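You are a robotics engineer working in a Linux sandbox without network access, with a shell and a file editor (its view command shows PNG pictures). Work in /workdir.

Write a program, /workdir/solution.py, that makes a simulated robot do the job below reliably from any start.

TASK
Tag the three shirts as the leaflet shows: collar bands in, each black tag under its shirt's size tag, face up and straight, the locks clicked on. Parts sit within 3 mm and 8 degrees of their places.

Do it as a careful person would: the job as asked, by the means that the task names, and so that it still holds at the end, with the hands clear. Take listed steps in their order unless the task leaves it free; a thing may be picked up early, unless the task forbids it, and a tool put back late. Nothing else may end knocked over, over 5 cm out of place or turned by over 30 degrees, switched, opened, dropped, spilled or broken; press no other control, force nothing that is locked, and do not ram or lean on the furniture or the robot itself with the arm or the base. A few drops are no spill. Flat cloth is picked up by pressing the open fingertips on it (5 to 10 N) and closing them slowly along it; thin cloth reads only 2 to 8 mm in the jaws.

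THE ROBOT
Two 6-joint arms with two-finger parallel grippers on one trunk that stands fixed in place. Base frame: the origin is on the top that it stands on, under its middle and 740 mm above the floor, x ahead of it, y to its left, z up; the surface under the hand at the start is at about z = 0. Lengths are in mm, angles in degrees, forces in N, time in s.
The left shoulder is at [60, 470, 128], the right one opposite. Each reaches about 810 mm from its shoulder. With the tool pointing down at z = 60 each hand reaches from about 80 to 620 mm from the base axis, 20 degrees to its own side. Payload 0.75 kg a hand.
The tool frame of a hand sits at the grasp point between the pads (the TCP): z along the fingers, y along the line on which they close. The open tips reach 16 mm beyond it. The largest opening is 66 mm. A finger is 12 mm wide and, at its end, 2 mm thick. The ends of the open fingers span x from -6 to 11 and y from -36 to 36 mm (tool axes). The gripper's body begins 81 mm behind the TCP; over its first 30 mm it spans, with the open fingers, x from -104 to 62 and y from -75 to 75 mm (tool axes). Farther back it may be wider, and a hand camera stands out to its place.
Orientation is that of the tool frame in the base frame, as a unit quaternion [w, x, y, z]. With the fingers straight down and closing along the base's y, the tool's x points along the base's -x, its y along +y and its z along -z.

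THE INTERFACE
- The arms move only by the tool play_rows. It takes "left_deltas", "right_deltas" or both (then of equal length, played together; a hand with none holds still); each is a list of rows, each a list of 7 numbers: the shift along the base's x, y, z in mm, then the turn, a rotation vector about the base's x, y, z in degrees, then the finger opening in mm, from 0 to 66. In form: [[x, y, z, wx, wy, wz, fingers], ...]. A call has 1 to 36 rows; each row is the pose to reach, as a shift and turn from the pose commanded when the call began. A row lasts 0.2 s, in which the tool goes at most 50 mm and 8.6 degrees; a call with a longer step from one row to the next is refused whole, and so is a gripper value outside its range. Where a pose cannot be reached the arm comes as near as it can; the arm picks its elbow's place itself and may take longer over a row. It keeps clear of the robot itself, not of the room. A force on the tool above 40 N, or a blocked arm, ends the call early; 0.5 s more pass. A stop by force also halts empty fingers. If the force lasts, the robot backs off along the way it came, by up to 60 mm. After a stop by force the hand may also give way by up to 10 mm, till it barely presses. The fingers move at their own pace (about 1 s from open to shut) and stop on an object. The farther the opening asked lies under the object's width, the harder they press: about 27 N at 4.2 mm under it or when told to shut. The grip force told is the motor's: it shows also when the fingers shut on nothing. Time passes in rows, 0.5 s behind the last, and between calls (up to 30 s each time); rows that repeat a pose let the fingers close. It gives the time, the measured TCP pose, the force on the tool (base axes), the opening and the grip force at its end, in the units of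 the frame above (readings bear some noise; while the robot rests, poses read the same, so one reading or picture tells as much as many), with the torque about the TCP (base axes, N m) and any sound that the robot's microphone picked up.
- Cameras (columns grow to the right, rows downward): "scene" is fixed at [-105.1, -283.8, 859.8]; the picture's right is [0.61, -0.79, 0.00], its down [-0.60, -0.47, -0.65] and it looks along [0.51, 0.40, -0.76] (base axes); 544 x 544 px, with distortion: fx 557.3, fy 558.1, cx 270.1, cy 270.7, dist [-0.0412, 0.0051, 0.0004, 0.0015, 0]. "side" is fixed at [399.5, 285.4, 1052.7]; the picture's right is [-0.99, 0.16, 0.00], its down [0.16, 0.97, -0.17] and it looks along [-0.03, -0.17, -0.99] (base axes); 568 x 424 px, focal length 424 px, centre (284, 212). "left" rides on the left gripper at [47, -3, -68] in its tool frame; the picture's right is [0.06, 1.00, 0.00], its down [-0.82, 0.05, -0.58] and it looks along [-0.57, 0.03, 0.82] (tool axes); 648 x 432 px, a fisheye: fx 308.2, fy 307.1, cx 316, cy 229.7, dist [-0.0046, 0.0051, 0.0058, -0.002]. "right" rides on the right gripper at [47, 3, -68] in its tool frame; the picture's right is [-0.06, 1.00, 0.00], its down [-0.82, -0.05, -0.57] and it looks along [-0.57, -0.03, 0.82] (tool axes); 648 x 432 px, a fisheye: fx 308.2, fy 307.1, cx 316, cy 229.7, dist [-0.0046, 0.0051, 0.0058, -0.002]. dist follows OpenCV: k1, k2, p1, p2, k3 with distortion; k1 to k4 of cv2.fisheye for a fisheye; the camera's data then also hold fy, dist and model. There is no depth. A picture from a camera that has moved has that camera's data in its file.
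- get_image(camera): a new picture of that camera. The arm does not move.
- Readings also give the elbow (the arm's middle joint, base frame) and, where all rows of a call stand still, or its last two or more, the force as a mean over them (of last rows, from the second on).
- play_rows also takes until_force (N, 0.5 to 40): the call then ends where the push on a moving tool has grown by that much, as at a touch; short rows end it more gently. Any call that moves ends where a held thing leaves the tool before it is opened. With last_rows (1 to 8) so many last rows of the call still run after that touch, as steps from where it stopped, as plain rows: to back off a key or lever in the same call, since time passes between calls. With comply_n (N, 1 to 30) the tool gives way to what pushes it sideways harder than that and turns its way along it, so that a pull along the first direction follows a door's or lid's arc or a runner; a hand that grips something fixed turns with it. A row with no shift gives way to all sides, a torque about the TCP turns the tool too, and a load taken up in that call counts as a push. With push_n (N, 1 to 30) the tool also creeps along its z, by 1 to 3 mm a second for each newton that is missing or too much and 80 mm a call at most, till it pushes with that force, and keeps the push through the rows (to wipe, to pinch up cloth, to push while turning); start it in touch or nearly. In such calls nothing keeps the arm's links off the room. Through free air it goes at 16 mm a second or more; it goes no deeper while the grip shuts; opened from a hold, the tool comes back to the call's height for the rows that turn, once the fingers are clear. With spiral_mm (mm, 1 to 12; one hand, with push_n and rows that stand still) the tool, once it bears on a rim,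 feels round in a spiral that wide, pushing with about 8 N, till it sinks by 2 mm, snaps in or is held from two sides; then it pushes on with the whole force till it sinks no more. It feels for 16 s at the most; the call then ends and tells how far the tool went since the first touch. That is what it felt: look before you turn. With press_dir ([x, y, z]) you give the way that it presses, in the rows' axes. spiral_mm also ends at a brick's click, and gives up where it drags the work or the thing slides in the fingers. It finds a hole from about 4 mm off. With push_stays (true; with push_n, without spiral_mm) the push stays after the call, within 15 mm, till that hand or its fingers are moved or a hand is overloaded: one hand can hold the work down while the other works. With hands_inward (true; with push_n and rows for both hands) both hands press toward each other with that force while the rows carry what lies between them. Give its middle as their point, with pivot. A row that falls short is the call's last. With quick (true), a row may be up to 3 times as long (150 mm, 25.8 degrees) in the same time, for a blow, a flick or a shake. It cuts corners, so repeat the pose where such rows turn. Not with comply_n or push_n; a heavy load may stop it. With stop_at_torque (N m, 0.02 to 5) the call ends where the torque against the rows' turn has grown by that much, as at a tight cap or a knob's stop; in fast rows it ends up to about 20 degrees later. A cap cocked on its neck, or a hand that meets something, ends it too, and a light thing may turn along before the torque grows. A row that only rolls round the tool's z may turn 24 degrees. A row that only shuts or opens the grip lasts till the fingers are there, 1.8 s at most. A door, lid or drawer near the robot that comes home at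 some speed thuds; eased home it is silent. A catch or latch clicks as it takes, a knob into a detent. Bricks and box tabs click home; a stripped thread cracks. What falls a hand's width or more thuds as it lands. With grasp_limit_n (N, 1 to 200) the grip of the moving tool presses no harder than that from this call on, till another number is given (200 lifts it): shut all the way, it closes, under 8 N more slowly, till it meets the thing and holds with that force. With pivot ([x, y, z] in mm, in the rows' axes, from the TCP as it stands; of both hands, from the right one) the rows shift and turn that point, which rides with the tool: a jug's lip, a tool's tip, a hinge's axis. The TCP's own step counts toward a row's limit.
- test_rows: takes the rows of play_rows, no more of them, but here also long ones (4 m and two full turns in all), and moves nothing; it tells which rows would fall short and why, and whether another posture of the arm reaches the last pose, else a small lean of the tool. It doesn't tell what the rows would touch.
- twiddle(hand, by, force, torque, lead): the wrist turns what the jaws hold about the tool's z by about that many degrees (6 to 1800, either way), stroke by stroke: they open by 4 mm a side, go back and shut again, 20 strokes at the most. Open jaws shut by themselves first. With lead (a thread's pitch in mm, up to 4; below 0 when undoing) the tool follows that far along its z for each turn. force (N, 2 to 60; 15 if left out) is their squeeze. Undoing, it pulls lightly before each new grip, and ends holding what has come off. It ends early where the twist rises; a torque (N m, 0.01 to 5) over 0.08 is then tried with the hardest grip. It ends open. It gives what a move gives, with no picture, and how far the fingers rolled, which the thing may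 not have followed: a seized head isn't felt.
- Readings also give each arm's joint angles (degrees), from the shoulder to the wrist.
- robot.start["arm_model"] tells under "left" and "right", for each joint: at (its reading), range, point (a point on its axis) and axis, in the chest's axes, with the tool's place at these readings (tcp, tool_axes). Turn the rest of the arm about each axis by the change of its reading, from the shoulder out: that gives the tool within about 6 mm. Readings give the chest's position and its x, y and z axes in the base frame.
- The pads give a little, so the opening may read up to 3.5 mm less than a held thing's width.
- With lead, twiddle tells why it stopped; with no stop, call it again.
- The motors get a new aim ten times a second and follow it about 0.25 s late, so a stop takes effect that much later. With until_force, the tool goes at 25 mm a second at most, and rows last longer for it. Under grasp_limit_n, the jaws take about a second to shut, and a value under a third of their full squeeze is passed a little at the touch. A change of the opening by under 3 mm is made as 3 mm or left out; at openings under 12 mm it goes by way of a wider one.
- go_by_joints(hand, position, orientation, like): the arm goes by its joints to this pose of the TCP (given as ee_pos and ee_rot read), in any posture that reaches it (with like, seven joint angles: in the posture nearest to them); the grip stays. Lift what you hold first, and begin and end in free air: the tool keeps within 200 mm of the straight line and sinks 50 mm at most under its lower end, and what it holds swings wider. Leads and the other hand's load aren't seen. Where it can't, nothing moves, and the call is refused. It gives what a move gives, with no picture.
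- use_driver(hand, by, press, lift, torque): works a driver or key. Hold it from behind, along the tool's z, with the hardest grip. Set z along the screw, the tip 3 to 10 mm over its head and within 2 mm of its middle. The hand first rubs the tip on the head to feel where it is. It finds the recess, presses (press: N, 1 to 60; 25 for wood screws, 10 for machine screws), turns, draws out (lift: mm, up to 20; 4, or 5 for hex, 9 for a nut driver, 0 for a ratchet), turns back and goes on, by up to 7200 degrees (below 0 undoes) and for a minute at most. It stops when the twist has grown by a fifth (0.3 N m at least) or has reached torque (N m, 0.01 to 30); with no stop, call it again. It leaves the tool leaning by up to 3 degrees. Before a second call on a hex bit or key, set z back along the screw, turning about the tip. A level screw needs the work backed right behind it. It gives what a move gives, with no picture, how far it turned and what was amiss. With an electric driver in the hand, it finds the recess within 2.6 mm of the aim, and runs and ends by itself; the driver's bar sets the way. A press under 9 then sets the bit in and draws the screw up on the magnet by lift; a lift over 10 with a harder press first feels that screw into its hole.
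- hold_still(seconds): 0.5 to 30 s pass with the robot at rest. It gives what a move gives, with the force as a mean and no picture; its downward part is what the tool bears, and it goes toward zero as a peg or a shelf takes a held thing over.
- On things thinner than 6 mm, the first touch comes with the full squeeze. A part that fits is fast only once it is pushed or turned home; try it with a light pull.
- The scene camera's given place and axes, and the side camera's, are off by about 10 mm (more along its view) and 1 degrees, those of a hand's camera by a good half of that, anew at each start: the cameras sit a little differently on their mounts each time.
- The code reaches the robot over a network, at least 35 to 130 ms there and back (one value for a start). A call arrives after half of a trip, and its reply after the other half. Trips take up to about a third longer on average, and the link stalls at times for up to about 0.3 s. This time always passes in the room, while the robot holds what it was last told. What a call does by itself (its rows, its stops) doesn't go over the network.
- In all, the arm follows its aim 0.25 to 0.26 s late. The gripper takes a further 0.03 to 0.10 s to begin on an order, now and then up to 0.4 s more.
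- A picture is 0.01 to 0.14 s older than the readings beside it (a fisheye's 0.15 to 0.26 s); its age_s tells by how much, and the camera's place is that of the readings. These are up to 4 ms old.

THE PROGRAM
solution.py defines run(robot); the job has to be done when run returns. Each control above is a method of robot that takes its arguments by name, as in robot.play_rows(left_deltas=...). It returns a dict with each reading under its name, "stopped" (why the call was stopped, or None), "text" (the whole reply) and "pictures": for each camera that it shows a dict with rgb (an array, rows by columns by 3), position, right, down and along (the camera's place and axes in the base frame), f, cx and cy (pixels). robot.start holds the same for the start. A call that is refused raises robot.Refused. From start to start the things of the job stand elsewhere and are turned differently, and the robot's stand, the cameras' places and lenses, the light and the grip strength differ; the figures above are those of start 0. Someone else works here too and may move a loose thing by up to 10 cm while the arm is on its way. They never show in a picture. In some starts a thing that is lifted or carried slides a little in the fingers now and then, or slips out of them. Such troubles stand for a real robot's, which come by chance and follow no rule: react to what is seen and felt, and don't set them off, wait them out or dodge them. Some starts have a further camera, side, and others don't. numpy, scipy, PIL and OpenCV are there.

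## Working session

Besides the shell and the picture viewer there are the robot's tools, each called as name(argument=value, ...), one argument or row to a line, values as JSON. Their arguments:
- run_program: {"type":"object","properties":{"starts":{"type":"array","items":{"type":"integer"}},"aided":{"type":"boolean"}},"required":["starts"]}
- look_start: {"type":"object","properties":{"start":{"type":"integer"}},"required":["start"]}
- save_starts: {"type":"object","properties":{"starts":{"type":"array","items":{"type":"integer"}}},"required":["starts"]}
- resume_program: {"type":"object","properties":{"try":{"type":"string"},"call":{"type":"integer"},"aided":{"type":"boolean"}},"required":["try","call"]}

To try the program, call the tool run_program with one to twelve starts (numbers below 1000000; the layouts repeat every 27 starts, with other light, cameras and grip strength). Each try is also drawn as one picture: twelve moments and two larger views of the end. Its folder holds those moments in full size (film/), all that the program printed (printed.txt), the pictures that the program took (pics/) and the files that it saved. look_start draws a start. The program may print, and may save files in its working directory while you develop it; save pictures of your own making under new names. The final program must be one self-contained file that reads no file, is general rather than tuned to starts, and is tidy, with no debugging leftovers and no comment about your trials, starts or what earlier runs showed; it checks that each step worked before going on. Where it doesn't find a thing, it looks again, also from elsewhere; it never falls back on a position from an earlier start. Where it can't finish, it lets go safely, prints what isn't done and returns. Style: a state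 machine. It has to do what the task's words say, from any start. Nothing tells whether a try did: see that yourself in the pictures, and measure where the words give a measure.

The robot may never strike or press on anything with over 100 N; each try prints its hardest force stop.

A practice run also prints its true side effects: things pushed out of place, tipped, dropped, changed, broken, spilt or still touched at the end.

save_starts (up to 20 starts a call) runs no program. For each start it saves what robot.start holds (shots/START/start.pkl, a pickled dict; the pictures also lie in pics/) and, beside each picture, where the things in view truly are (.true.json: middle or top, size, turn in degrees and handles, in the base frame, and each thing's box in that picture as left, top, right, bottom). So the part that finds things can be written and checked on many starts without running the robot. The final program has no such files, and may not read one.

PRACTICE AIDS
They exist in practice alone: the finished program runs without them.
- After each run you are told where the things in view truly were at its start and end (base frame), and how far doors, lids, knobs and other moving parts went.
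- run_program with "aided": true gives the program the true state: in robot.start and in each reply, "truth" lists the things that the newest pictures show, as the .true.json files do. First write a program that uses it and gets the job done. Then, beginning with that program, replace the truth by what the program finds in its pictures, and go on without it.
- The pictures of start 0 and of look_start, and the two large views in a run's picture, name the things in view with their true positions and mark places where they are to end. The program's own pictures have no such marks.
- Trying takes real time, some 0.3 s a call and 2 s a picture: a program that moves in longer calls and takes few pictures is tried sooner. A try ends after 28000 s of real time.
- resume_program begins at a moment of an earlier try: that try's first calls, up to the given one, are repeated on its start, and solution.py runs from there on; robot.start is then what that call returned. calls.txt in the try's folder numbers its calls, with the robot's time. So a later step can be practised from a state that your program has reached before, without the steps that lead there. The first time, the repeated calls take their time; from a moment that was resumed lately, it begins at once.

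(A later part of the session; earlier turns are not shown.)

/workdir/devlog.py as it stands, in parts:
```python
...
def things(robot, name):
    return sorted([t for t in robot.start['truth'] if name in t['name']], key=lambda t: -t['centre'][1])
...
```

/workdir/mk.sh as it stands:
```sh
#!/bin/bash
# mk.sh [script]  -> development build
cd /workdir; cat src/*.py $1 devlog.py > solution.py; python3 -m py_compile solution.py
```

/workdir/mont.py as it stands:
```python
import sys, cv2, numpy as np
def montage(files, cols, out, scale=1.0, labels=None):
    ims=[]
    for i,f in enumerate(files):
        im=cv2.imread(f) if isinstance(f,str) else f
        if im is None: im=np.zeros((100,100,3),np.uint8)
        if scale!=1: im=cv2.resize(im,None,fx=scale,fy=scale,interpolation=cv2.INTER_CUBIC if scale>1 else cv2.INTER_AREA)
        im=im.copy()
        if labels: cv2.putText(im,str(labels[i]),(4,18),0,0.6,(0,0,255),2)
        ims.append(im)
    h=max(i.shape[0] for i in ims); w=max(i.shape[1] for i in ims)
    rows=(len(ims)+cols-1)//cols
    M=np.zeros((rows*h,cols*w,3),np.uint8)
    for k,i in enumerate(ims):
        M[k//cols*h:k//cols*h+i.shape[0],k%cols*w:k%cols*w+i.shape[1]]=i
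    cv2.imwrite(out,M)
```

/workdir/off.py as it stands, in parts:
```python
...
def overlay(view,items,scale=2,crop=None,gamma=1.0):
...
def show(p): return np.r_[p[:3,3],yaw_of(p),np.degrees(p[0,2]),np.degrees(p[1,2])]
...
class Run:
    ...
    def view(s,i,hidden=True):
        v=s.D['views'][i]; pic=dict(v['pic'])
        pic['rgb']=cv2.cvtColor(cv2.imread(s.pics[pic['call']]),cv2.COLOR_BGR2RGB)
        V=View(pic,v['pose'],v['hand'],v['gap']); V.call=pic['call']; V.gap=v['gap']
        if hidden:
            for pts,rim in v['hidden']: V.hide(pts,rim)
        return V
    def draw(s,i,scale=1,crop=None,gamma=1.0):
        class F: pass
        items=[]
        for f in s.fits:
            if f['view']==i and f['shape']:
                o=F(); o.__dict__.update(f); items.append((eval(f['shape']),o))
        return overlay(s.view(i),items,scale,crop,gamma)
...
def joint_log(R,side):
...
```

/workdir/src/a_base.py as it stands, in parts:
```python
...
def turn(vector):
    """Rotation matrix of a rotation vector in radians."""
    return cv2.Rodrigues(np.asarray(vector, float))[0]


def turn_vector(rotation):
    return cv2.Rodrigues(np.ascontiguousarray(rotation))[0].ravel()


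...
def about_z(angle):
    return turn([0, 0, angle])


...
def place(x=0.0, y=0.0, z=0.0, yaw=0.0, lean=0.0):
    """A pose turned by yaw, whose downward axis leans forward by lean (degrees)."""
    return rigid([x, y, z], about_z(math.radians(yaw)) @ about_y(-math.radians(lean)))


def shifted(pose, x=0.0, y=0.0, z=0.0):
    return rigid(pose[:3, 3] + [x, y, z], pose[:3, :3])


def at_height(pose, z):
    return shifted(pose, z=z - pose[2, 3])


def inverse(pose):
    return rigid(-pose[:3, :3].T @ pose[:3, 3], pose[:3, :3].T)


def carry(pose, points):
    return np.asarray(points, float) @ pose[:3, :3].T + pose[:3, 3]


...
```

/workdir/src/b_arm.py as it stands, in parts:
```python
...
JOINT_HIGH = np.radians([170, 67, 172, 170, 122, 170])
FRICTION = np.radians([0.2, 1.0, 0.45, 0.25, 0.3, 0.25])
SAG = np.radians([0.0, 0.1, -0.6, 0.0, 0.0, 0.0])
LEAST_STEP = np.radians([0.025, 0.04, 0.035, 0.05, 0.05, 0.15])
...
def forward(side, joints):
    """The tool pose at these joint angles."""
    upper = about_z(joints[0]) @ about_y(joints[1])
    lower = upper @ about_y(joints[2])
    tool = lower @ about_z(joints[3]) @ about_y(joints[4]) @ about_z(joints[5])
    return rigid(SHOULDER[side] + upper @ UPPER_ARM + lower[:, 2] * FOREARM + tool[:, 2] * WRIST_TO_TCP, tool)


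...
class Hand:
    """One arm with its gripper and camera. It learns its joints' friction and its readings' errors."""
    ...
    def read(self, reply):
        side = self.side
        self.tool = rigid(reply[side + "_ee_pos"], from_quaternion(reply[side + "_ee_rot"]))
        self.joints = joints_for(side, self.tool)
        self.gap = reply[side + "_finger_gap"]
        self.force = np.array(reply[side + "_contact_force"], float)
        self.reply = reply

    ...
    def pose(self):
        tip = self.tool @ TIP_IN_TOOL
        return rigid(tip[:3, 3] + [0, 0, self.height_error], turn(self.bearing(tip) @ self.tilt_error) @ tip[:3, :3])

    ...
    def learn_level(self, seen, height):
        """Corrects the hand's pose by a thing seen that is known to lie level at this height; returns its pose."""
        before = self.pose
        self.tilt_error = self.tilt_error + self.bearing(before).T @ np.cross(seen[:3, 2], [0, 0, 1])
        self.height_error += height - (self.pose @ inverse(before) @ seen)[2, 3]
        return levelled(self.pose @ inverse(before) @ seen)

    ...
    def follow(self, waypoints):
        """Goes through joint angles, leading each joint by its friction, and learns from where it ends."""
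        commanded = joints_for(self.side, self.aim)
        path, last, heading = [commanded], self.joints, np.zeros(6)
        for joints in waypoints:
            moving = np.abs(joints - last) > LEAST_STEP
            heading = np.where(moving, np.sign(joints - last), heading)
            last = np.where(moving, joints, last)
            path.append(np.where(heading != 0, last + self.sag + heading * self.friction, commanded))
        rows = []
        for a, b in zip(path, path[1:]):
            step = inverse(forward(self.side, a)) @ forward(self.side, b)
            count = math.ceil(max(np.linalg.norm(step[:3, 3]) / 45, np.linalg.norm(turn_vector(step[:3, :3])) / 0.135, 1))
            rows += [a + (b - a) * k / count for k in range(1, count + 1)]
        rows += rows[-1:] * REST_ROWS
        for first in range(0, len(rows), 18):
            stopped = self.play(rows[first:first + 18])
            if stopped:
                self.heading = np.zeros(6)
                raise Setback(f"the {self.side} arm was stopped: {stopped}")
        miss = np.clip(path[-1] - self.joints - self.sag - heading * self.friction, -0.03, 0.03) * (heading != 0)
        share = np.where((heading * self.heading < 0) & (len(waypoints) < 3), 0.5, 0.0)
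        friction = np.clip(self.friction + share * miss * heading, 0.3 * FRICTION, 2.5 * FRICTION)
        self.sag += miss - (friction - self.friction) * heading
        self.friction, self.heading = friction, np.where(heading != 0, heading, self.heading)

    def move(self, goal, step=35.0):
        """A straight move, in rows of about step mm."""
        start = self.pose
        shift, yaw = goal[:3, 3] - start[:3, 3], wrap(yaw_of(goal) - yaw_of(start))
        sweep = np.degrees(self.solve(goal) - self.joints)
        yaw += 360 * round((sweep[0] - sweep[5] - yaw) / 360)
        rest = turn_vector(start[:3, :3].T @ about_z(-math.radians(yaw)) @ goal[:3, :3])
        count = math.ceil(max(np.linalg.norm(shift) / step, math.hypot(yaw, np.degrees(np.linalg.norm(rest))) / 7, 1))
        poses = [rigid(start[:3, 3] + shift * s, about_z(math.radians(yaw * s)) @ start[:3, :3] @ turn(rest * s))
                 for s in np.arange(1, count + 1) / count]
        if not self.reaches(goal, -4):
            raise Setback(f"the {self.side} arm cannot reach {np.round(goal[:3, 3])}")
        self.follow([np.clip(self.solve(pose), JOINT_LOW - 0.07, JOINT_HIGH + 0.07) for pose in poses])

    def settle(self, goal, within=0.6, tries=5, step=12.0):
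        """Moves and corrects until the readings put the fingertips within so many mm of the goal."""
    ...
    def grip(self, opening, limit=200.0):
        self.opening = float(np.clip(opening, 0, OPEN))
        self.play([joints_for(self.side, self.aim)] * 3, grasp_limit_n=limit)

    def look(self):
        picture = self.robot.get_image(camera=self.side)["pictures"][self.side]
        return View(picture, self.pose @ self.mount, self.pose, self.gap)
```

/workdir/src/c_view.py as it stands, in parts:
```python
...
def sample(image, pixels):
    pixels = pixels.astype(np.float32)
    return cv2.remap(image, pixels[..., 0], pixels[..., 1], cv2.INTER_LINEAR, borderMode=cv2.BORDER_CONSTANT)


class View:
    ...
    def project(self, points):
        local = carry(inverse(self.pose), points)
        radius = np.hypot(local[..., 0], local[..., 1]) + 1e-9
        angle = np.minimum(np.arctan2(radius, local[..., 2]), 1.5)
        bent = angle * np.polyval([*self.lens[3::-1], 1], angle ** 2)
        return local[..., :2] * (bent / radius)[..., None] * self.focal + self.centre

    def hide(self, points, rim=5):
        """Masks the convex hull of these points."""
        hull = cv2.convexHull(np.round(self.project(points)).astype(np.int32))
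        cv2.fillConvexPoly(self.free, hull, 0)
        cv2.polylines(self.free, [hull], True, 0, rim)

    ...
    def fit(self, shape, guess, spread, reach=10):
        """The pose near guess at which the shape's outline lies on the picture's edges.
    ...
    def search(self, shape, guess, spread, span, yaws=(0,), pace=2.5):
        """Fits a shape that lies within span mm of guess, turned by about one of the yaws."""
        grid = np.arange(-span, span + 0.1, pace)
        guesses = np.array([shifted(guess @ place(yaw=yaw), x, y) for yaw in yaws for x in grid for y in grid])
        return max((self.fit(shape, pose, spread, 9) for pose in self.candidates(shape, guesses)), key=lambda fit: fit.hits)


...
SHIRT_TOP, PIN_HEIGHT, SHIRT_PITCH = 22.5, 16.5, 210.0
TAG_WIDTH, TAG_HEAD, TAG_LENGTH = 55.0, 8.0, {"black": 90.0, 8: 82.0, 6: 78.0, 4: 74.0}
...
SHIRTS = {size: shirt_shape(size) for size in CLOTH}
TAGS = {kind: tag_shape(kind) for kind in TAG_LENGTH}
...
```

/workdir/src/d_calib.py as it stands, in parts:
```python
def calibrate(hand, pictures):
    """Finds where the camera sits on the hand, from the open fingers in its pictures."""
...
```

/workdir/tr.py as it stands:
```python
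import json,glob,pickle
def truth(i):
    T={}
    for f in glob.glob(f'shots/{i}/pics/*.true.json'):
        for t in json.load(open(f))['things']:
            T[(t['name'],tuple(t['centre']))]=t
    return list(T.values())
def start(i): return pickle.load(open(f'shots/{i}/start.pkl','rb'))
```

```bash
cd /workdir && cat > t.py <<'E'
from off import *
R=Run('010*')
J=[e for e in joint_log(R,'left') if 'cam' not in e]; t0=J[0]['tool']; q0=J[0]['q']; c0=J[0]['cmd'][-1]
B=about_z(np.radians(q0[0]))
for e in J[1:]:
    c=forward('left',np.radians(e['cmd'][-1])); t=e['tool']
    print(e['call'],np.array(e['kw']['left_deltas'][-1][:4]),B.T@(t[:3,3]-t0[:3,3]),(e['cmd'][-1]-e['q']))
E
python3 t.py
```

```text
2 [0. 0. 0. 0.] [0. 0. 0.] [-0.11  0.   -0.2   0.52 -0.28 -0.77]
3 [0. 0. 0. 0.] [0. 0. 0.] [-0.11  0.   -0.2   0.52 -0.28 -0.77]
4 [0. 0. 0. 0.] [-0.07 -0.07  0.  ] [-0.09  0.01 -0.21  0.52 -0.28 -0.75]
5 [0. 0. 0. 0.] [-0.07 -0.07  0.  ] [-0.09  0.01 -0.21  0.52 -0.28 -0.75]
6 [0. 0. 0. 0.] [-0.07 -0.07  0.  ] [-0.09  0.01 -0.21  0.52 -0.28 -0.75]
7 [0. 0. 0. 0.] [-0.07 -0.07  0.  ] [-0.09  0.01 -0.21  0.52 -0.28 -0.75]
8 [0.01 0.   0.   0.  ] [-0.07 -0.07  0.  ] [-0.09  0.01 -0.21  0.52 -0.28 -0.75]
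9 [0.01 0.   0.   0.  ] [-0.07 -0.07  0.  ] [-0.09  0.02 -0.21  0.52 -0.28 -0.75]
10 [0.01 0.   0.   0.  ] [-0.14 -0.01  0.  ] [-0.1   0.03 -0.23  0.52 -0.28 -0.76]
11 [0.01 0.   0.   0.  ] [-0.14 -0.01  0.  ] [-0.1   0.03 -0.23  0.52 -0.28 -0.76]
12 [0.01 0.   0.   0.  ] [-0.14 -0.01  0.  ] [-0.1   0.03 -0.23  0.52 -0.28 -0.76]
13 [0.01 0.   0.   0.  ] [-0.14 -0.01  0.  ] [-0.1   0.03 -0.23  0.52 -0.28 -0.76]
14 [5. 5. 0. 0.] [-0.17  7.57  0.1 ] [-0.14  0.01 -0.21  0.39 -0.23 -0.62]
15 [-5. -5.  0.  0.] [0.99 1.39 0.3 ] [-0.24  0.   -0.21  0.24  0.02 -0.39]
16 [5. 5. 0. 0.] [-0.32  7.84 -0.3 ] [ 0.05 -0.03 -0.3  -0.06 -0.2  -0.08]
17 [-5. -5.  0.  0.] [ 0.4   1.93 -0.2 ] [-0.36  0.07 -0.37  0.27  0.13 -0.5 ]
18 [5. 5. 0. 0.] [-0.15  7.28 -0.6 ] [ 0.11 -0.03 -0.36 -0.   -0.06 -0.03]
19 [-5. -5.  0.  0.] [ 0.57  1.37 -0.4 ] [-0.19 -0.04 -0.31  0.15  0.05 -0.27]
20 [5. 5. 0. 0.] [-0.33  7.98 -0.3 ] [-0.04 -0.07 -0.24  0.07 -0.27 -0.25]
21 [-5. -5.  0.  0.] [ 0.24  2.35 -0.5 ] [-0.4   0.02 -0.38  0.19  0.11 -0.49]
22 [5. 5. 0. 0.] [-0.51  7.34 -0.6 ] [ 0.09 -0.06 -0.31  0.03 -0.24 -0.08]
23 [-5. -5.  0.  0.] [ 0.18  1.99 -0.5 ] [-0.32  0.03 -0.39  0.17  0.09 -0.41]
24 [5. 5. 0. 0.] [-0.66  7.61 -0.5 ] [ 0.03 -0.02 -0.32  0.05 -0.24 -0.15]
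25 [-5. -5.  0.  0.] [ 0.1   2.34 -0.5 ] [-0.46  0.   -0.35  0.31  0.04 -0.62]
26 [0.3 0.3 0.  0. ] [ 0.1  2.2 -0.5] [-0.27  0.04 -0.4   0.16  0.08 -0.36]
27 [0.3 0.3 0.  0. ] [ 0.1  2.2 -0.5] [-0.18  0.04 -0.4   0.14  0.06 -0.26]
28 [0.3 0.3 0.  0. ] [ 0.1  2.2 -0.5] [-0.09  0.03 -0.4   0.12  0.04 -0.16]
29 [0.3 0.3 0.  0. ] [ 0.1  2.2 -0.5] [ 0.    0.03 -0.39  0.1   0.02 -0.06]
30 [0.3 0.3 0.  0. ] [ 0.1  2.2 -0.5] [ 0.09  0.02 -0.39  0.08  0.    0.04]
31 [0.3 0.3 0.  0. ] [ 0.1   2.34 -0.5 ] [ 0.15  0.02 -0.39  0.07 -0.01  0.1 ]
32 [0.3 0.3 0.  0. ] [ 0.1   2.34 -0.5 ] [ 0.24  0.02 -0.38  0.05 -0.03  0.2 ]
33 [0.3 0.3 0.  0. ] [ 0.03  3.61 -0.3 ] [ 0.06  0.04 -0.37  0.1  -0.03 -0.01]
34 [0.3 0.3 0.  0. ] [ 0.02  3.89 -0.3 ] [ 0.15 -0.01 -0.31 -0.   -0.14  0.12]
35 [0.3 0.3 0.  0. ] [ 0.02  3.89 -0.3 ] [ 0.24 -0.02 -0.31 -0.02 -0.16  0.22]
36 [0.3 0.3 0.  0. ] [-0.07  4.24 -0.3 ] [ 0.25  0.   -0.33 -0.01 -0.15  0.1 ]
37 [0.3 0.3 0.  0. ] [-0.07  4.24 -0.3 ] [ 0.34  0.   -0.33 -0.03 -0.17  0.2 ]
38 [0.3 0.3 0.  0. ] [-0.23  4.66 -0.4 ] [ 0.34  0.02 -0.37 -0.04 -0.15  0.21]
39 [0.3 0.3 0.  0. ] [-0.26  5.23 -0.4 ] [ 0.25 -0.02 -0.31  0.09 -0.22  0.04]
40 [0.3 0.3 0.  0. ] [-0.58  5.92 -0.6 ] [ 0.25 -0.03 -0.33  0.   -0.27  0.09]
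41 [0.3 0.3 0.  0. ] [-0.58  5.92 -0.6 ] [ 0.34 -0.04 -0.33 -0.02 -0.29  0.18]
42 [-0.3 -0.3  0.   0. ] [-0.58  5.92 -0.6 ] [ 0.25 -0.03 -0.33  0.   -0.27  0.09]
43 [-0.3 -0.3  0.   0. ] [-0.58  5.92 -0.6 ] [ 0.16 -0.03 -0.33  0.02 -0.25 -0.01]
44 [-0.3 -0.3  0.   0. ] [-0.58  5.92 -0.6 ] [ 0.07 -0.03 -0.34  0.04 -0.23 -0.11]
45 [-0.3 -0.3  0.   0. ] [-0.65  5.84 -0.6 ] [-0.01 -0.01 -0.35  0.06 -0.21 -0.19]
46 [-0.3 -0.3  0.   0. ] [-0.65  5.84 -0.6 ] [-0.1  -0.01 -0.35  0.08 -0.19 -0.29]
47 [-0.3 -0.3  0.   0. ] [-0.65  5.84 -0.6 ] [-0.19 -0.01 -0.36  0.1  -0.18 -0.39]
48 [-0.3 -0.3  0.   0. ] [-0.18  5.02 -0.4 ] [-0.15 -0.03 -0.3   0.17 -0.14 -0.27]
49 [-0.3 -0.3  0.   0. ] [-0.18  5.02 -0.4 ] [-0.25 -0.02 -0.3   0.19 -0.12 -0.37]
50 [-0.3 -0.3  0.   0. ] [-0.28  4.16 -0.6 ] [-0.21  0.04 -0.4   0.26 -0.   -0.35]
51 [-0.3 -0.3  0.   0. ] [-0.28  4.16 -0.6 ] [-0.3   0.04 -0.41  0.28  0.02 -0.45]
52 [-0.3 -0.3  0.   0. ] [-0.28  4.16 -0.6 ] [-0.39  0.04 -0.41  0.29  0.04 -0.55]
53 [-0.3 -0.3  0.   0. ] [-0.13  2.68 -0.5 ] [-0.16  0.03 -0.38  0.25 -0.03 -0.31]
54 [-0.3 -0.3  0.   0. ] [-0.13  2.68 -0.5 ] [-0.26  0.04 -0.38  0.27 -0.01 -0.41]
55 [-0.3 -0.3  0.   0. ] [-0.77  2.58 -0.6 ] [-0.33  0.06 -0.4   0.32 -0.15 -0.52]
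56 [-0.3 -0.3  0.   0. ] [-0.37  1.68 -0.5 ] [-0.23 -0.01 -0.32  0.3  -0.19 -0.41]
57 [-0.3 -0.3  0.   0. ] [-0.43  1.61 -0.5 ] [-0.23  0.04 -0.39  0.18 -0.12 -0.23]
58 [0. 0. 8. 0.] [-2.66  2.13  3.7 ] [-0.3  -0.17 -0.9   0.09  0.03 -0.17]
59 [ 0.  0. -8.  0.] [0.63 1.59 3.5 ] [-0.21  0.46 -0.03  0.18 -0.39 -0.32]
60 [0. 0. 8. 0.] [-2.97  1.34  3.3 ] [-0.14 -0.13 -1.02  0.06  0.09 -0.09]
61 [ 0.  0. -8.  0.] [0.51 1.16 3.8 ] [-0.11  0.51 -0.01  0.17 -0.48 -0.24]
62 [0. 0. 8. 0.] [-2.68  1.21  4.2 ] [-0.04 -0.08 -0.9  -0.05 -0.04  0.14]
63 [ 0.  0. -8.  0.] [0.66 0.88 4.  ] [-0.12  0.45  0.1   0.29 -0.6  -0.32]
64 [0. 0. 8. 0.] [-2.61  1.14  4.4 ] [-0.04 -0.17 -0.75 -0.   -0.25 -0.02]
65 [ 0.  0. -8.  0.] [0.52 0.88 4.1 ] [-0.13  0.5   0.08  0.32 -0.6  -0.58]
66 [0. 0. 8. 0.] [-2.47  1.29  4.5 ] [-0.06 -0.19 -0.71 -0.01 -0.27  0.07]
67 [ 0.  0. -8.  0.] [0.48 0.38 3.5 ] [-0.01  0.45  0.    0.26 -0.52 -0.17]
68 [0. 0. 0. 2.] [-2.37  0.66  4.2 ] [ 0.07  1.43 -0.91 -0.04  0.04  0.03]
69 [ 0.  0.  0. -2.] [ 0.5  -0.19  4.  ] [ 0.23  0.48  0.06  0.04 -0.67  0.03]
70 [0. 0. 0. 2.] [-1.17  0.79  4.4 ] [ 0.06  1.4  -0.9  -0.15  0.35  0.23]
71 [ 0.  0.  0. -2.] [ 0.78 -0.03  4.3 ] [ 0.44  0.5   0.03 -0.43 -0.62  0.59]
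72 [0. 0. 0. 2.] [-2.61  1.14  4.3 ] [-0.05  1.39 -0.84  0.03 -0.12 -0.26]
73 [ 0.  0.  0. -2.] [ 1.86 -0.33  4.6 ] [ 0.56  0.47  0.08 -0.57 -0.41  0.56]
74 [0. 0. 0. 2.] [-1.48  1.34  4.2 ] [-0.13  1.41 -0.92  0.03  0.36 -0.16]
75 [ 0.  0.  0. -2.] [1.24 0.63 4.3 ] [ 0.23  0.48  0.05 -0.29 -0.47  0.22]
76 [0. 0. 0. 2.] [-1.8   0.69  4.3 ] [ 0.05  1.44 -0.93 -0.06  0.23 -0.19]
77 [ 0.  0.  0. -2.] [1.11 0.48 4.1 ] [ 0.07  0.48  0.06  0.07 -0.45 -0.35]
78 [5. 5. 0. 0.] [0.36 6.96 3.3 ] [ 0.19  0.49 -0.12  0.02 -0.31 -0.18]
79 [-5. -5.  0.  0.] [1.39 1.84 3.3 ] [-0.32  0.46 -0.09  0.26 -0.04 -0.54]
80 [5. 5. 0. 0.] [0.62 5.91 3.2 ] [ 0.41  0.44 -0.09 -0.04 -0.34  0.08]
81 [-5. -5.  0.  0.] [1.27 1.41 3.2 ] [-0.23  0.47 -0.13  0.23 -0.04 -0.43]
82 [5. 5. 0. 0.] [0.45 6.61 3.2 ] [ 0.26  0.47 -0.12 -0.   -0.31 -0.09]
83 [-5. -5.  0.  0.] [1.19 1.62 3.2 ] [-0.28  0.49 -0.14  0.24 -0.03 -0.48]
84 [5. 5. 0. 0.] [0.35 7.24 3.2 ] [ 0.12  0.39 -0.02  0.06 -0.46 -0.27]
85 [-5. -5.  0.  0.] [1.14 1.26 3.1 ] [-0.2   0.49 -0.16  0.22 -0.03 -0.39]
86 [5. 5. 0. 0.] [-0.28  7.    2.8 ] [ 0.18  0.47 -0.18  0.02 -0.41 -0.07]
87 [-5. -5.  0.  0.] [0.89 0.68 2.7 ] [-0.07  0.5  -0.26  0.18  0.03 -0.24]
```

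```bash
cd /workdir && python3 - <<'E'
s=open('src/b_arm.py').read()
old=s[s.index("        miss = np.clip(path[-1]"):s.index("    def move(self")]
new='''        miss = np.clip(path[-1] - self.joints - self.sag - heading * self.friction, -0.03, 0.03) * (heading != 0)
        far = np.abs(path[-1] - path[0])[:3].max() > 0.1
        self.sag += miss * (0.8 if far else 0.35)
        if not far:
            self.friction = np.clip(self.friction + 0.25 * miss * heading, 0.5 * FRICTION, 2 * FRICTION)
        self.heading = np.where(heading != 0, heading, self.heading)

'''
s=s.replace(old,new)
s=s.replace("moving = np.abs(joints - last) > LEAST_STEP","moving = np.abs(joints - last) > LEAST_STEP * np.where((joints - last) * self.heading < 0, 2.5, 1)")
s=s.replace("FRICTION = np.radians([0.2, 1.0, 0.45, 0.25, 0.3, 0.25])","FRICTION = np.radians([0.18, 0.85, 0.42, 0.2, 0.25, 0.25])")
s=s.replace("SAG = np.radians([0.0, 0.1, -0.6, 0.0, 0.0, 0.0])","SAG = np.radians([0.0, 0.4, -0.6, 0.0, 0.0, 0.0])")
open('src/b_arm.py','w').write(s)
E
cat > elib.py <<'E'


def boot(robot,side):
    sg=1 if side=='left' else -1
    L=Hand(robot,side); pics=[]
    for p in (place(330,sg*330,220,0,10),place(300,sg*300,150,-20,30),place(300,sg*250,150,20,20)):
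        L.move(p); pics.append(robot.get_image(camera=side)['pictures'][side])
    f=calibrate(L,pics); L.mount=inverse(f.pose)@L.mount
    return L
def shirt_guess(robot,size):
    B=things(robot,'shirt board')[0]
    return place(*B['centre'][:2],SHIRT_TOP,B['yaw']+90)@place(38,{6:212,4:0,8:-212}[size],0)
def tag_hull(kind): f=8-TAG_LENGTH[kind]; return [(8,27.5,0),(8,-27.5,0),(f,27.5,0),(f,-27.5,0)]
def take_tag(L,t,kind,lean=12,depth=3):
    c=TAG_LENGTH[kind]/2-8
    tag=place(*t['centre'][:2],14.5,t['yaw']+90)@place(c)
    L.grip(66)
    L.move(at_height(L.pose,110)); L.move(tag@place(-c,0,95,0,lean))
    for z in (50,12):
        L.settle(tag@place(-c,0,z,0,lean),1.5,2,35)
        v=L.look(); f=v.search(TAGS[kind],tag,(3,3,3,8,8,8),12 if z>20 else 3,(-4,0,4))
        tag=L.learn_level(f.pose,14.5)
    L.settle(tag@place(-c,0,-depth,0,lean),1,3)
    L.grip(0,4); held=inverse(L.pose)@tag
    L.move(shifted(L.pose,z=50),15)
    v=L.look(); f=v.fit(TAGS[kind],L.pose@held,(3,3,3,3,3,3)); held=inverse(L.pose)@f.pose
    print('held',kind,show(held),f.hits,L.gap)
    return held
def see_both(L,kind,held,size,g,span):
    v=L.look(); f=v.fit(TAGS[kind],L.pose@held,(3,3,3,3,3,3)); held=inverse(L.pose)@f.pose
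    v.hide(carry(f.pose,tag_hull(kind)))
    s=v.search(SHIRTS[size],g,(3,3,3,8,8,8),span)
    return held,L.learn_level(s.pose,SHIRT_TOP)
E
cat > e7.py <<'E'


def run(robot):
    L=boot(robot,'left'); g=shirt_guess(robot,6)
    held=take_tag(L,things(robot,'black hang')[0],'black')
    L.move(g@place(-10,0,40)@inverse(held))
    held,g=see_both(L,'black',held,6,g,12)
    for dx,dy in ((0,0),(1,0),(-1,0),(0,1),(0,-1),(1.6,0),(-1.6,0),(0,1.6),(0,-1.6),(2.3,0),(-2.3,0),(0,2.3),(0,-2.3),(0,3)):
        L.move(g@place(dx,dy,26)@inverse(held))
        L.move(g@place(dx,dy,21)@inverse(held))
        held,g=see_both(L,'black',held,6,g,0)
        L.settle(g@place(dx,dy,19)@inverse(held),0.5,4)
        a=(inverse(g)@L.pose@held)[:3,3]
        L.move(g@place(dx,dy,13)@inverse(held),3)
        b=(inverse(g)@L.pose@held)[:3,3]
        h2,g=see_both(L,'black',held,6,g,0)
        print(dx,dy,a,b,'->',(inverse(g)@L.pose@h2)[:3,3],show(inverse(held)@h2)); held=h2
        L.move(shifted(L.pose,z=10),4)
E
cat elib.py e7.py > e.py; ./mk.sh e.py
```

```text
(no output)
```

run_program(
  starts=[2],
  aided=true,
)

```text
start 2: the program ran to its end; ended at 85 s after 71 calls; force stops 0; side effects: brand tag is still touched; picture: runs/011_start2/film.png
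truly, at the start (base frame, mm): shirt board middle [260.0, 54.0, 20.0], turned -95.0 degrees; collar band middle [199.0, 450.0, 10.0], turned -114.0 degrees; black hang tag middle [477.0, 342.0, 14.0], turned -89.0 degrees; size six tag middle [483.0, 96.0, 14.0], turned -89.0 degrees; collar band middle [318.0, 504.0, 10.0], turned -78.0 degrees; black hang tag middle [480.0, 178.0, 14.0], turned -89.0 degrees; size four tag middle [487.0, -68.0, 14.0], turned -89.0 degrees; collar band middle [408.0, 442.0, 10.0], turned -85.0 degrees; black hang tag middle [482.0, 14.0, 14.0], turned -89.0 degrees; size eight tag middle [478.0, 260.0, 14.0], turned -89.0 degrees; tag lock middle [506.0, -147.0, 12.0], turned 91.0 degrees; tag lock middle [470.0, -190.0, 12.0], turned 91.0 degrees; tag lock middle [507.0, -231.0, 12.0], turned 91.0 degrees; tag rack middle [484.0, 62.0, 7.0], turned -89.0 degrees; thumb nut middle [310.0, -425.0, 7.0], turned 90.0 degrees; eyelet middle [370.0, -425.0, 8.0], turned 90.0 degrees
truly, at the end (base frame, mm): shirt board middle [260.0, 54.0, 20.0], turned -95.0 degrees; collar band middle [199.0, 450.0, 10.0], turned -114.0 degrees; black hang tag middle [283.0, 275.0, 33.0], turned -98.0 degrees; size six tag middle [483.0, 96.0, 14.0], turned -89.0 degrees; collar band middle [318.0, 504.0, 10.0], turned -78.0 degrees; black hang tag middle [480.0, 178.0, 14.0], turned -89.0 degrees; size four tag middle [487.0, -68.0, 14.0], turned -89.0 degrees; collar band middle [408.0, 442.0, 10.0], turned -85.0 degrees; black hang tag middle [482.0, 14.0, 14.0], turned -89.0 degrees; size eight tag middle [478.0, 260.0, 14.0], turned -89.0 degrees; tag lock middle [506.0, -147.0, 12.0], turned 91.0 degrees; tag lock middle [470.0, -190.0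, 12.0], turned 91.0 degrees; tag lock middle [507.0, -231.0, 12.0], turned 91.0 degrees; tag rack middle [484.0, 62.0, 7.0], turned -89.0 degrees; thumb nut middle [310.0, -425.0, 7.0], turned 90.0 degrees; eyelet middle [370.0, -425.0, 8.0], turned 90.0 degrees
held black [37.96  0.19 -3.39  0.28 11.88  0.09] 70 54.8
0 0 [-1.21 -0.62 19.46] [ 1.23 -0.52 13.49] -> [ 1.05 -0.55 13.65] [-0.01  0.04  0.07 -0.   -0.03  0.12]
1 0 [ 1.32 -0.18 19.2 ] [-0.07  0.16 12.16] -> [-0.2   0.25 12.  ] [ 0.01  0.03  0.14  0.03 -0.2   0.03]
-1 0 [-0.74 -0.94 21.02] [-1.1   0.07 13.49] -> [-1.03 -0.48 14.64] [ 0.06 -0.12  1.12 -0.04 -1.5  -0.32]
0 1 [ 0.27  1.19 19.05] [-0.35  0.44 12.81] -> [-0.21 -0.58 10.28] [ 0.13 -0.57 -2.35 -1.63  3.54  5.91]
0 -1 [-0.22 -1.57 19.26] [-0.32 -1.54 12.87] -> [ 0.12 -3.33 14.11] [ 0.02 -1.45  0.81 -1.48 -0.78 -0.05]
Traceback (most recent call last):
  File "solution.py", line 625, in run
    try: _run(Spy(robot))
         ~~~~^^^^^^^^^^^^
  File "solution.py", line 565, in run
    L.move(g@place(dx,dy,13)@inverse(held),3)
    ~~~~~~^^^^^^^^^^^^^^^^^^^^^^^^^^^^^^^^^^^
  File "solution.py", line 226, in move
    self.follow([np.clip(self.solve(pose), JOINT_LOW - 0.07, JOINT_HIGH + 0.07) for pose in poses])
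    ~~~~~~~~~~~^^^^^^^^^^^^^^^^^^^^^^^^^^^^^^^^^^^^^^^^^^^^^^^^^^^^^^^^^^^^^^^^^^^^^^^^^^^^^^^^^^^^
  File "solution.py", line 206, in follow
    raise Setback(f"the {self.side} arm was stopped: {stopped}")
<run_path>.Setback: the left arm was stopped: stopped in row 5 (left hand): the held thing left the tool; the commanded pose is now the measured one
```

```bash
cd /workdir && cat > t.py <<'E'
from off import *
R=Run('011*')
n=len(R.D['views']); print(n)
ims=[]
for i in range(n-10,n):
    f=[f for f in R.fits if f['view']==i and f['shape'].startswith('TAGS')][0]
    v=R.view(i); 
    ims.append(overlay(v,[],3,(f['pose'][:3,3],(300,200))))
    print(i,v.call,show(inverse(v.hand)@f['pose']),f['hits'],v.gap)
montage(ims,4,'v/a.png')
for i,(n,kw,r) in enumerate(R.D['calls']):
    if i>52 and n=='play_rows': print(i+1,r['left_ee_pos'],r['left_finger_gap'],r['left_grip_force'],r['stopped'])
E
python3 t.py
```

```text
16
6 28 [38.01  0.22 -3.2   0.25 11.66  0.12] 59 54.8
7 32 [37.96  0.23 -3.28  0.27 11.82  0.13] 58 54.8
8 35 [37.99  0.25 -3.14  0.3  11.62  0.16] 62 54.8
9 39 [37.96  0.23 -3.28  0.29 11.75  0.26] 60 54.8
10 45 [38.25  0.11 -2.2   0.18 10.28 -0.06] 56 54.8
11 49 [38.42  2.89 -2.04  3.39 13.06 -1.67] 31 54.8
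12 54 [38.05  2.4  -4.38  3.17 16.06  4.47] 52 55.1
13 58 [39.72  0.65 -4.77  3.41 16.33  9.43] 40 55.1
14 64 [40.06 -0.65 -3.79  1.96 15.59  9.37] 42 54.5
15 68 [38.8   0.99 -8.19  2.72 16.87  4.95] 68 54.5
55 [274.9, 268.0, 54.6] 54.8 3.0 None
56 [275.5, 263.1, 58.3] 54.8 2.6 None
57 [275.3, 262.9, 53.8] 55.1 3.7 None
59 [272.8, 262.9, 50.7] 54.5 3.0 None
60 [272.1, 263.6, 50.4] 54.5 3.5 None
61 [273.0, 263.2, 50.1] 54.5 2.6 None
62 [272.7, 263.6, 50.6] 54.5 3.1 None
63 [272.6, 263.6, 44.2] 54.5 2.8 None
65 [272.8, 262.7, 55.4] 54.5 2.9 None
66 [274.9, 266.1, 56.9] 54.5 3.1 None
67 [275.2, 265.7, 52.5] 54.5 2.8 None
69 [274.0, 265.3, 54.3] 54.3 2.8 None
70 [274.2, 265.8, 52.8] 54.3 2.6 None
71 [274.6, 266.7, 46.7] 40.8 0.0 stopped in row 5 (left hand): the held thing left the tool; the commanded pose is now the measured one
```

View /workdir/v/a.png

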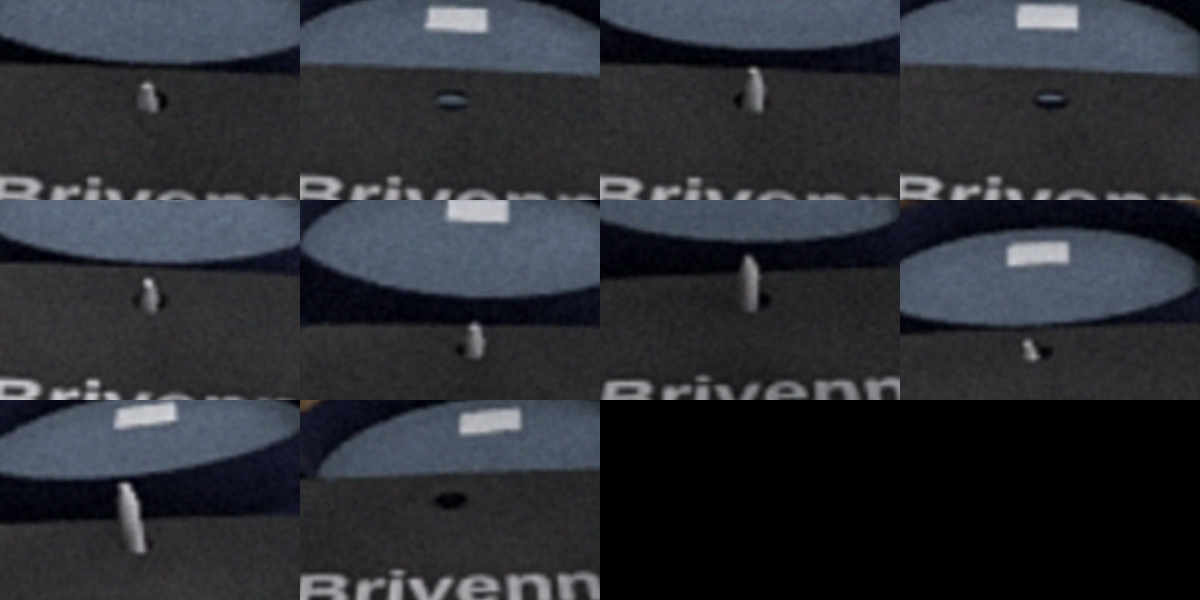

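```bash
cd /workdir && cat > e6.py <<'E'


def run(robot):
    L=Hand(robot,'left')
    L.move(place(290,270,100,0,0))
    def go(d,n=1,hold=3,wig=(),**kw):
        rows=[[*(np.array(d,float)*k/n).tolist(),66] for k in range(1,n+1)]
        last=rows[-1]
        for w in wig:
            R=about_z(math.radians(w))@turn(np.radians(last[3:6])); rows.append([*last[:3],*np.degrees(turn_vector(R)).tolist(),66])
        r=robot.play_rows(left_deltas=rows+[last]*hold,**kw); L.read(r); return L.pose[:3,3]
    for name,d in (('lat',[4,4,0,0,0,0]),('rad',[5,-5,0,0,0,0]),('z',[0,0,14,0,0,0]),('rot',[0,0,0,2,0,0])):
        for vn,kw in (('plain',{}),('slow',dict(n=5)),('wig',dict(wig=(2,-2,2,-2))),('until',dict(until_force=40))):
            A=[];B=[]
            for _ in range(8): A.append(go(d,**kw)); B.append(go(-np.array(d),**kw))
            print(name,vn,np.std(A[1:],0),np.std(B[1:],0),np.mean(A[1:],0)-np.mean(B[1:],0))
E
./mk.sh e6.py
```

```text
(no output)
```

run_program(
  starts=[2],
  aided=true,
)

```text
start 2: the program ran to its end; ended at 459 s after 257 calls; force stops 0; side effects: none; picture: runs/012_start2/film.png
truly, at the start (base frame, mm): shirt board middle [260.0, 54.0, 20.0], turned -95.0 degrees; collar band middle [199.0, 450.0, 10.0], turned -114.0 degrees; black hang tag middle [477.0, 342.0, 14.0], turned -89.0 degrees; size six tag middle [483.0, 96.0, 14.0], turned -89.0 degrees; collar band middle [318.0, 504.0, 10.0], turned -78.0 degrees; black hang tag middle [480.0, 178.0, 14.0], turned -89.0 degrees; size four tag middle [487.0, -68.0, 14.0], turned -89.0 degrees; collar band middle [408.0, 442.0, 10.0], turned -85.0 degrees; black hang tag middle [482.0, 14.0, 14.0], turned -89.0 degrees; size eight tag middle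 [478.0, 260.0, 14.0], turned -89.0 degrees; tag lock middle [506.0, -147.0, 12.0], turned 91.0 degrees; tag lock middle [470.0, -190.0, 12.0], turned 91.0 degrees; tag lock middle [507.0, -231.0, 12.0], turned 91.0 degrees; tag rack middle [484.0, 62.0, 7.0], turned -89.0 degrees; thumb nut middle [310.0, -425.0, 7.0], turned 90.0 degrees; eyelet middle [370.0, -425.0, 8.0], turned 90.0 degrees
truly, at the end (base frame, mm): shirt board middle [260.0, 54.0, 20.0], turned -95.0 degrees; collar band middle [199.0, 450.0, 10.0], turned -114.0 degrees; black hang tag middle [477.0, 342.0, 14.0], turned -89.0 degrees; size six tag middle [483.0, 96.0, 14.0], turned -89.0 degrees; collar band middle [318.0, 504.0, 10.0], turned -78.0 degrees; black hang tag middle [480.0, 178.0, 14.0], turned -89.0 degrees; size four tag middle [487.0, -68.0, 14.0], turned -89.0 degrees; collar band middle [408.0, 442.0, 10.0], turned -85.0 degrees; black hang tag middle [482.0, 14.0, 14.0], turned -89.0 degrees; size eight tag middle [478.0, 260.0, 14.0], turned -89.0 degrees; tag lock middle [506.0, -147.0, 12.0], turned 91.0 degrees; tag lock middle [470.0, -190.0, 12.0], turned 91.0 degrees; tag lock middle [507.0, -231.0, 12.0], turned 91.0 degrees; tag rack middle [484.0, 62.0, 7.0], turned -89.0 degrees; thumb nut middle [310.0, -425.0, 7.0], turned 90.0 degrees; eyelet middle [370.0, -425.0, 8.0], turned 90.0 degrees
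lat plain [0.22 0.17 0.21] [0.28 0.34 0.15] [ 2.48  2.95 -0.07]
lat slow [0.18 0.19 0.1 ] [0.23 0.35 0.1 ] [2.35 2.82 0.02]
lat wig [0.27 0.33 0.13] [0.23 0.27 0.12] [ 3.27  4.04 -0.12]
lat until [0.12 0.17 0.12] [0.19 0.19 0.09] [2.39 2.85 0.04]
rad plain [0.27 0.24 0.37] [0.36 0.29 0.38] [ 1.49 -1.2   1.6 ]
rad slow [0.54 0.41 0.54] [0.18 0.29 0.28] [ 1.85 -1.56  2.04]
rad wig [0.35 0.3  0.25] [0.25 0.3  0.3 ] [ 2.63 -2.71  3.34]
rad until [0.23 0.32 0.28] [0.38 0.33 0.29] [ 1.56 -1.43  1.76]
z plain [0.51 0.37 1.03] [0.48 0.39 0.86] [-2.79  2.41  4.64]
z slow [0.32 0.25 0.2 ] [0.21 0.15 0.39] [-3.02  2.45  4.42]
z wig [0.4  0.32 0.35] [0.3  0.24 0.47] [-2.91  2.33  4.86]
z until [0.65 0.5  0.71] [0.43 0.37 0.62] [-2.76  2.38  4.19]
rot plain [0.75 0.34 0.51] [0.46 0.33 0.11] [-1.09  3.55  0.33]
rot slow [0.34 0.28 0.09] [0.29 0.34 0.19] [-1.5   2.67 -0.04]
rot wig [0.25 0.27 0.48] [0.33 0.16 0.38] [-2.07  3.11  0.41]
rot until [0.38 0.36 0.33] [0.16 0.42 0.18] [-1.74  3.47  0.2 ]
```

```bash
cd /workdir && cat > t.py <<'E'
from off import *
R=Run('009*')
seen={}
for f in R.fits:
    if f['shape'] and f['shape'].startswith('SHIRTS') and f['fn']=='fit':
        side=R.D['views'][f['view']]['pic']['position'][1]>0
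        seen.setdefault(f['shape'],f)
ims=[]
def ortho(v,pose,x0,x1,y0,y1,z,s):
    X,Y=np.meshgrid(np.arange(x1,x0,-1/s),np.arange(y1,y0,-1/s),indexing='ij')
    px=v.project(carry(pose,np.stack([X,Y,0*X+z],-1)))
    return cv2.cvtColor(np.clip(255*(sample(v.image,px)/255)**0.7,0,255).astype(np.uint8),cv2.COLOR_RGB2BGR)
R0=Run('009*')
for f in R.fits:
    if f['fn']=='search' and f['shape'] and f['shape'].startswith('SHIRTS'):
        v=R.view(f['view']); ims.append(R.draw(f['view'],1,gamma=0.7))
for k,f in seen.items(): ims.append(R.draw(f['view'],1,gamma=0.7))
montage([ims[i] for i in (0,4,2,6)],2,'v/a.png',1.4)
E
python3 t.py
```

```text
(no output)
```

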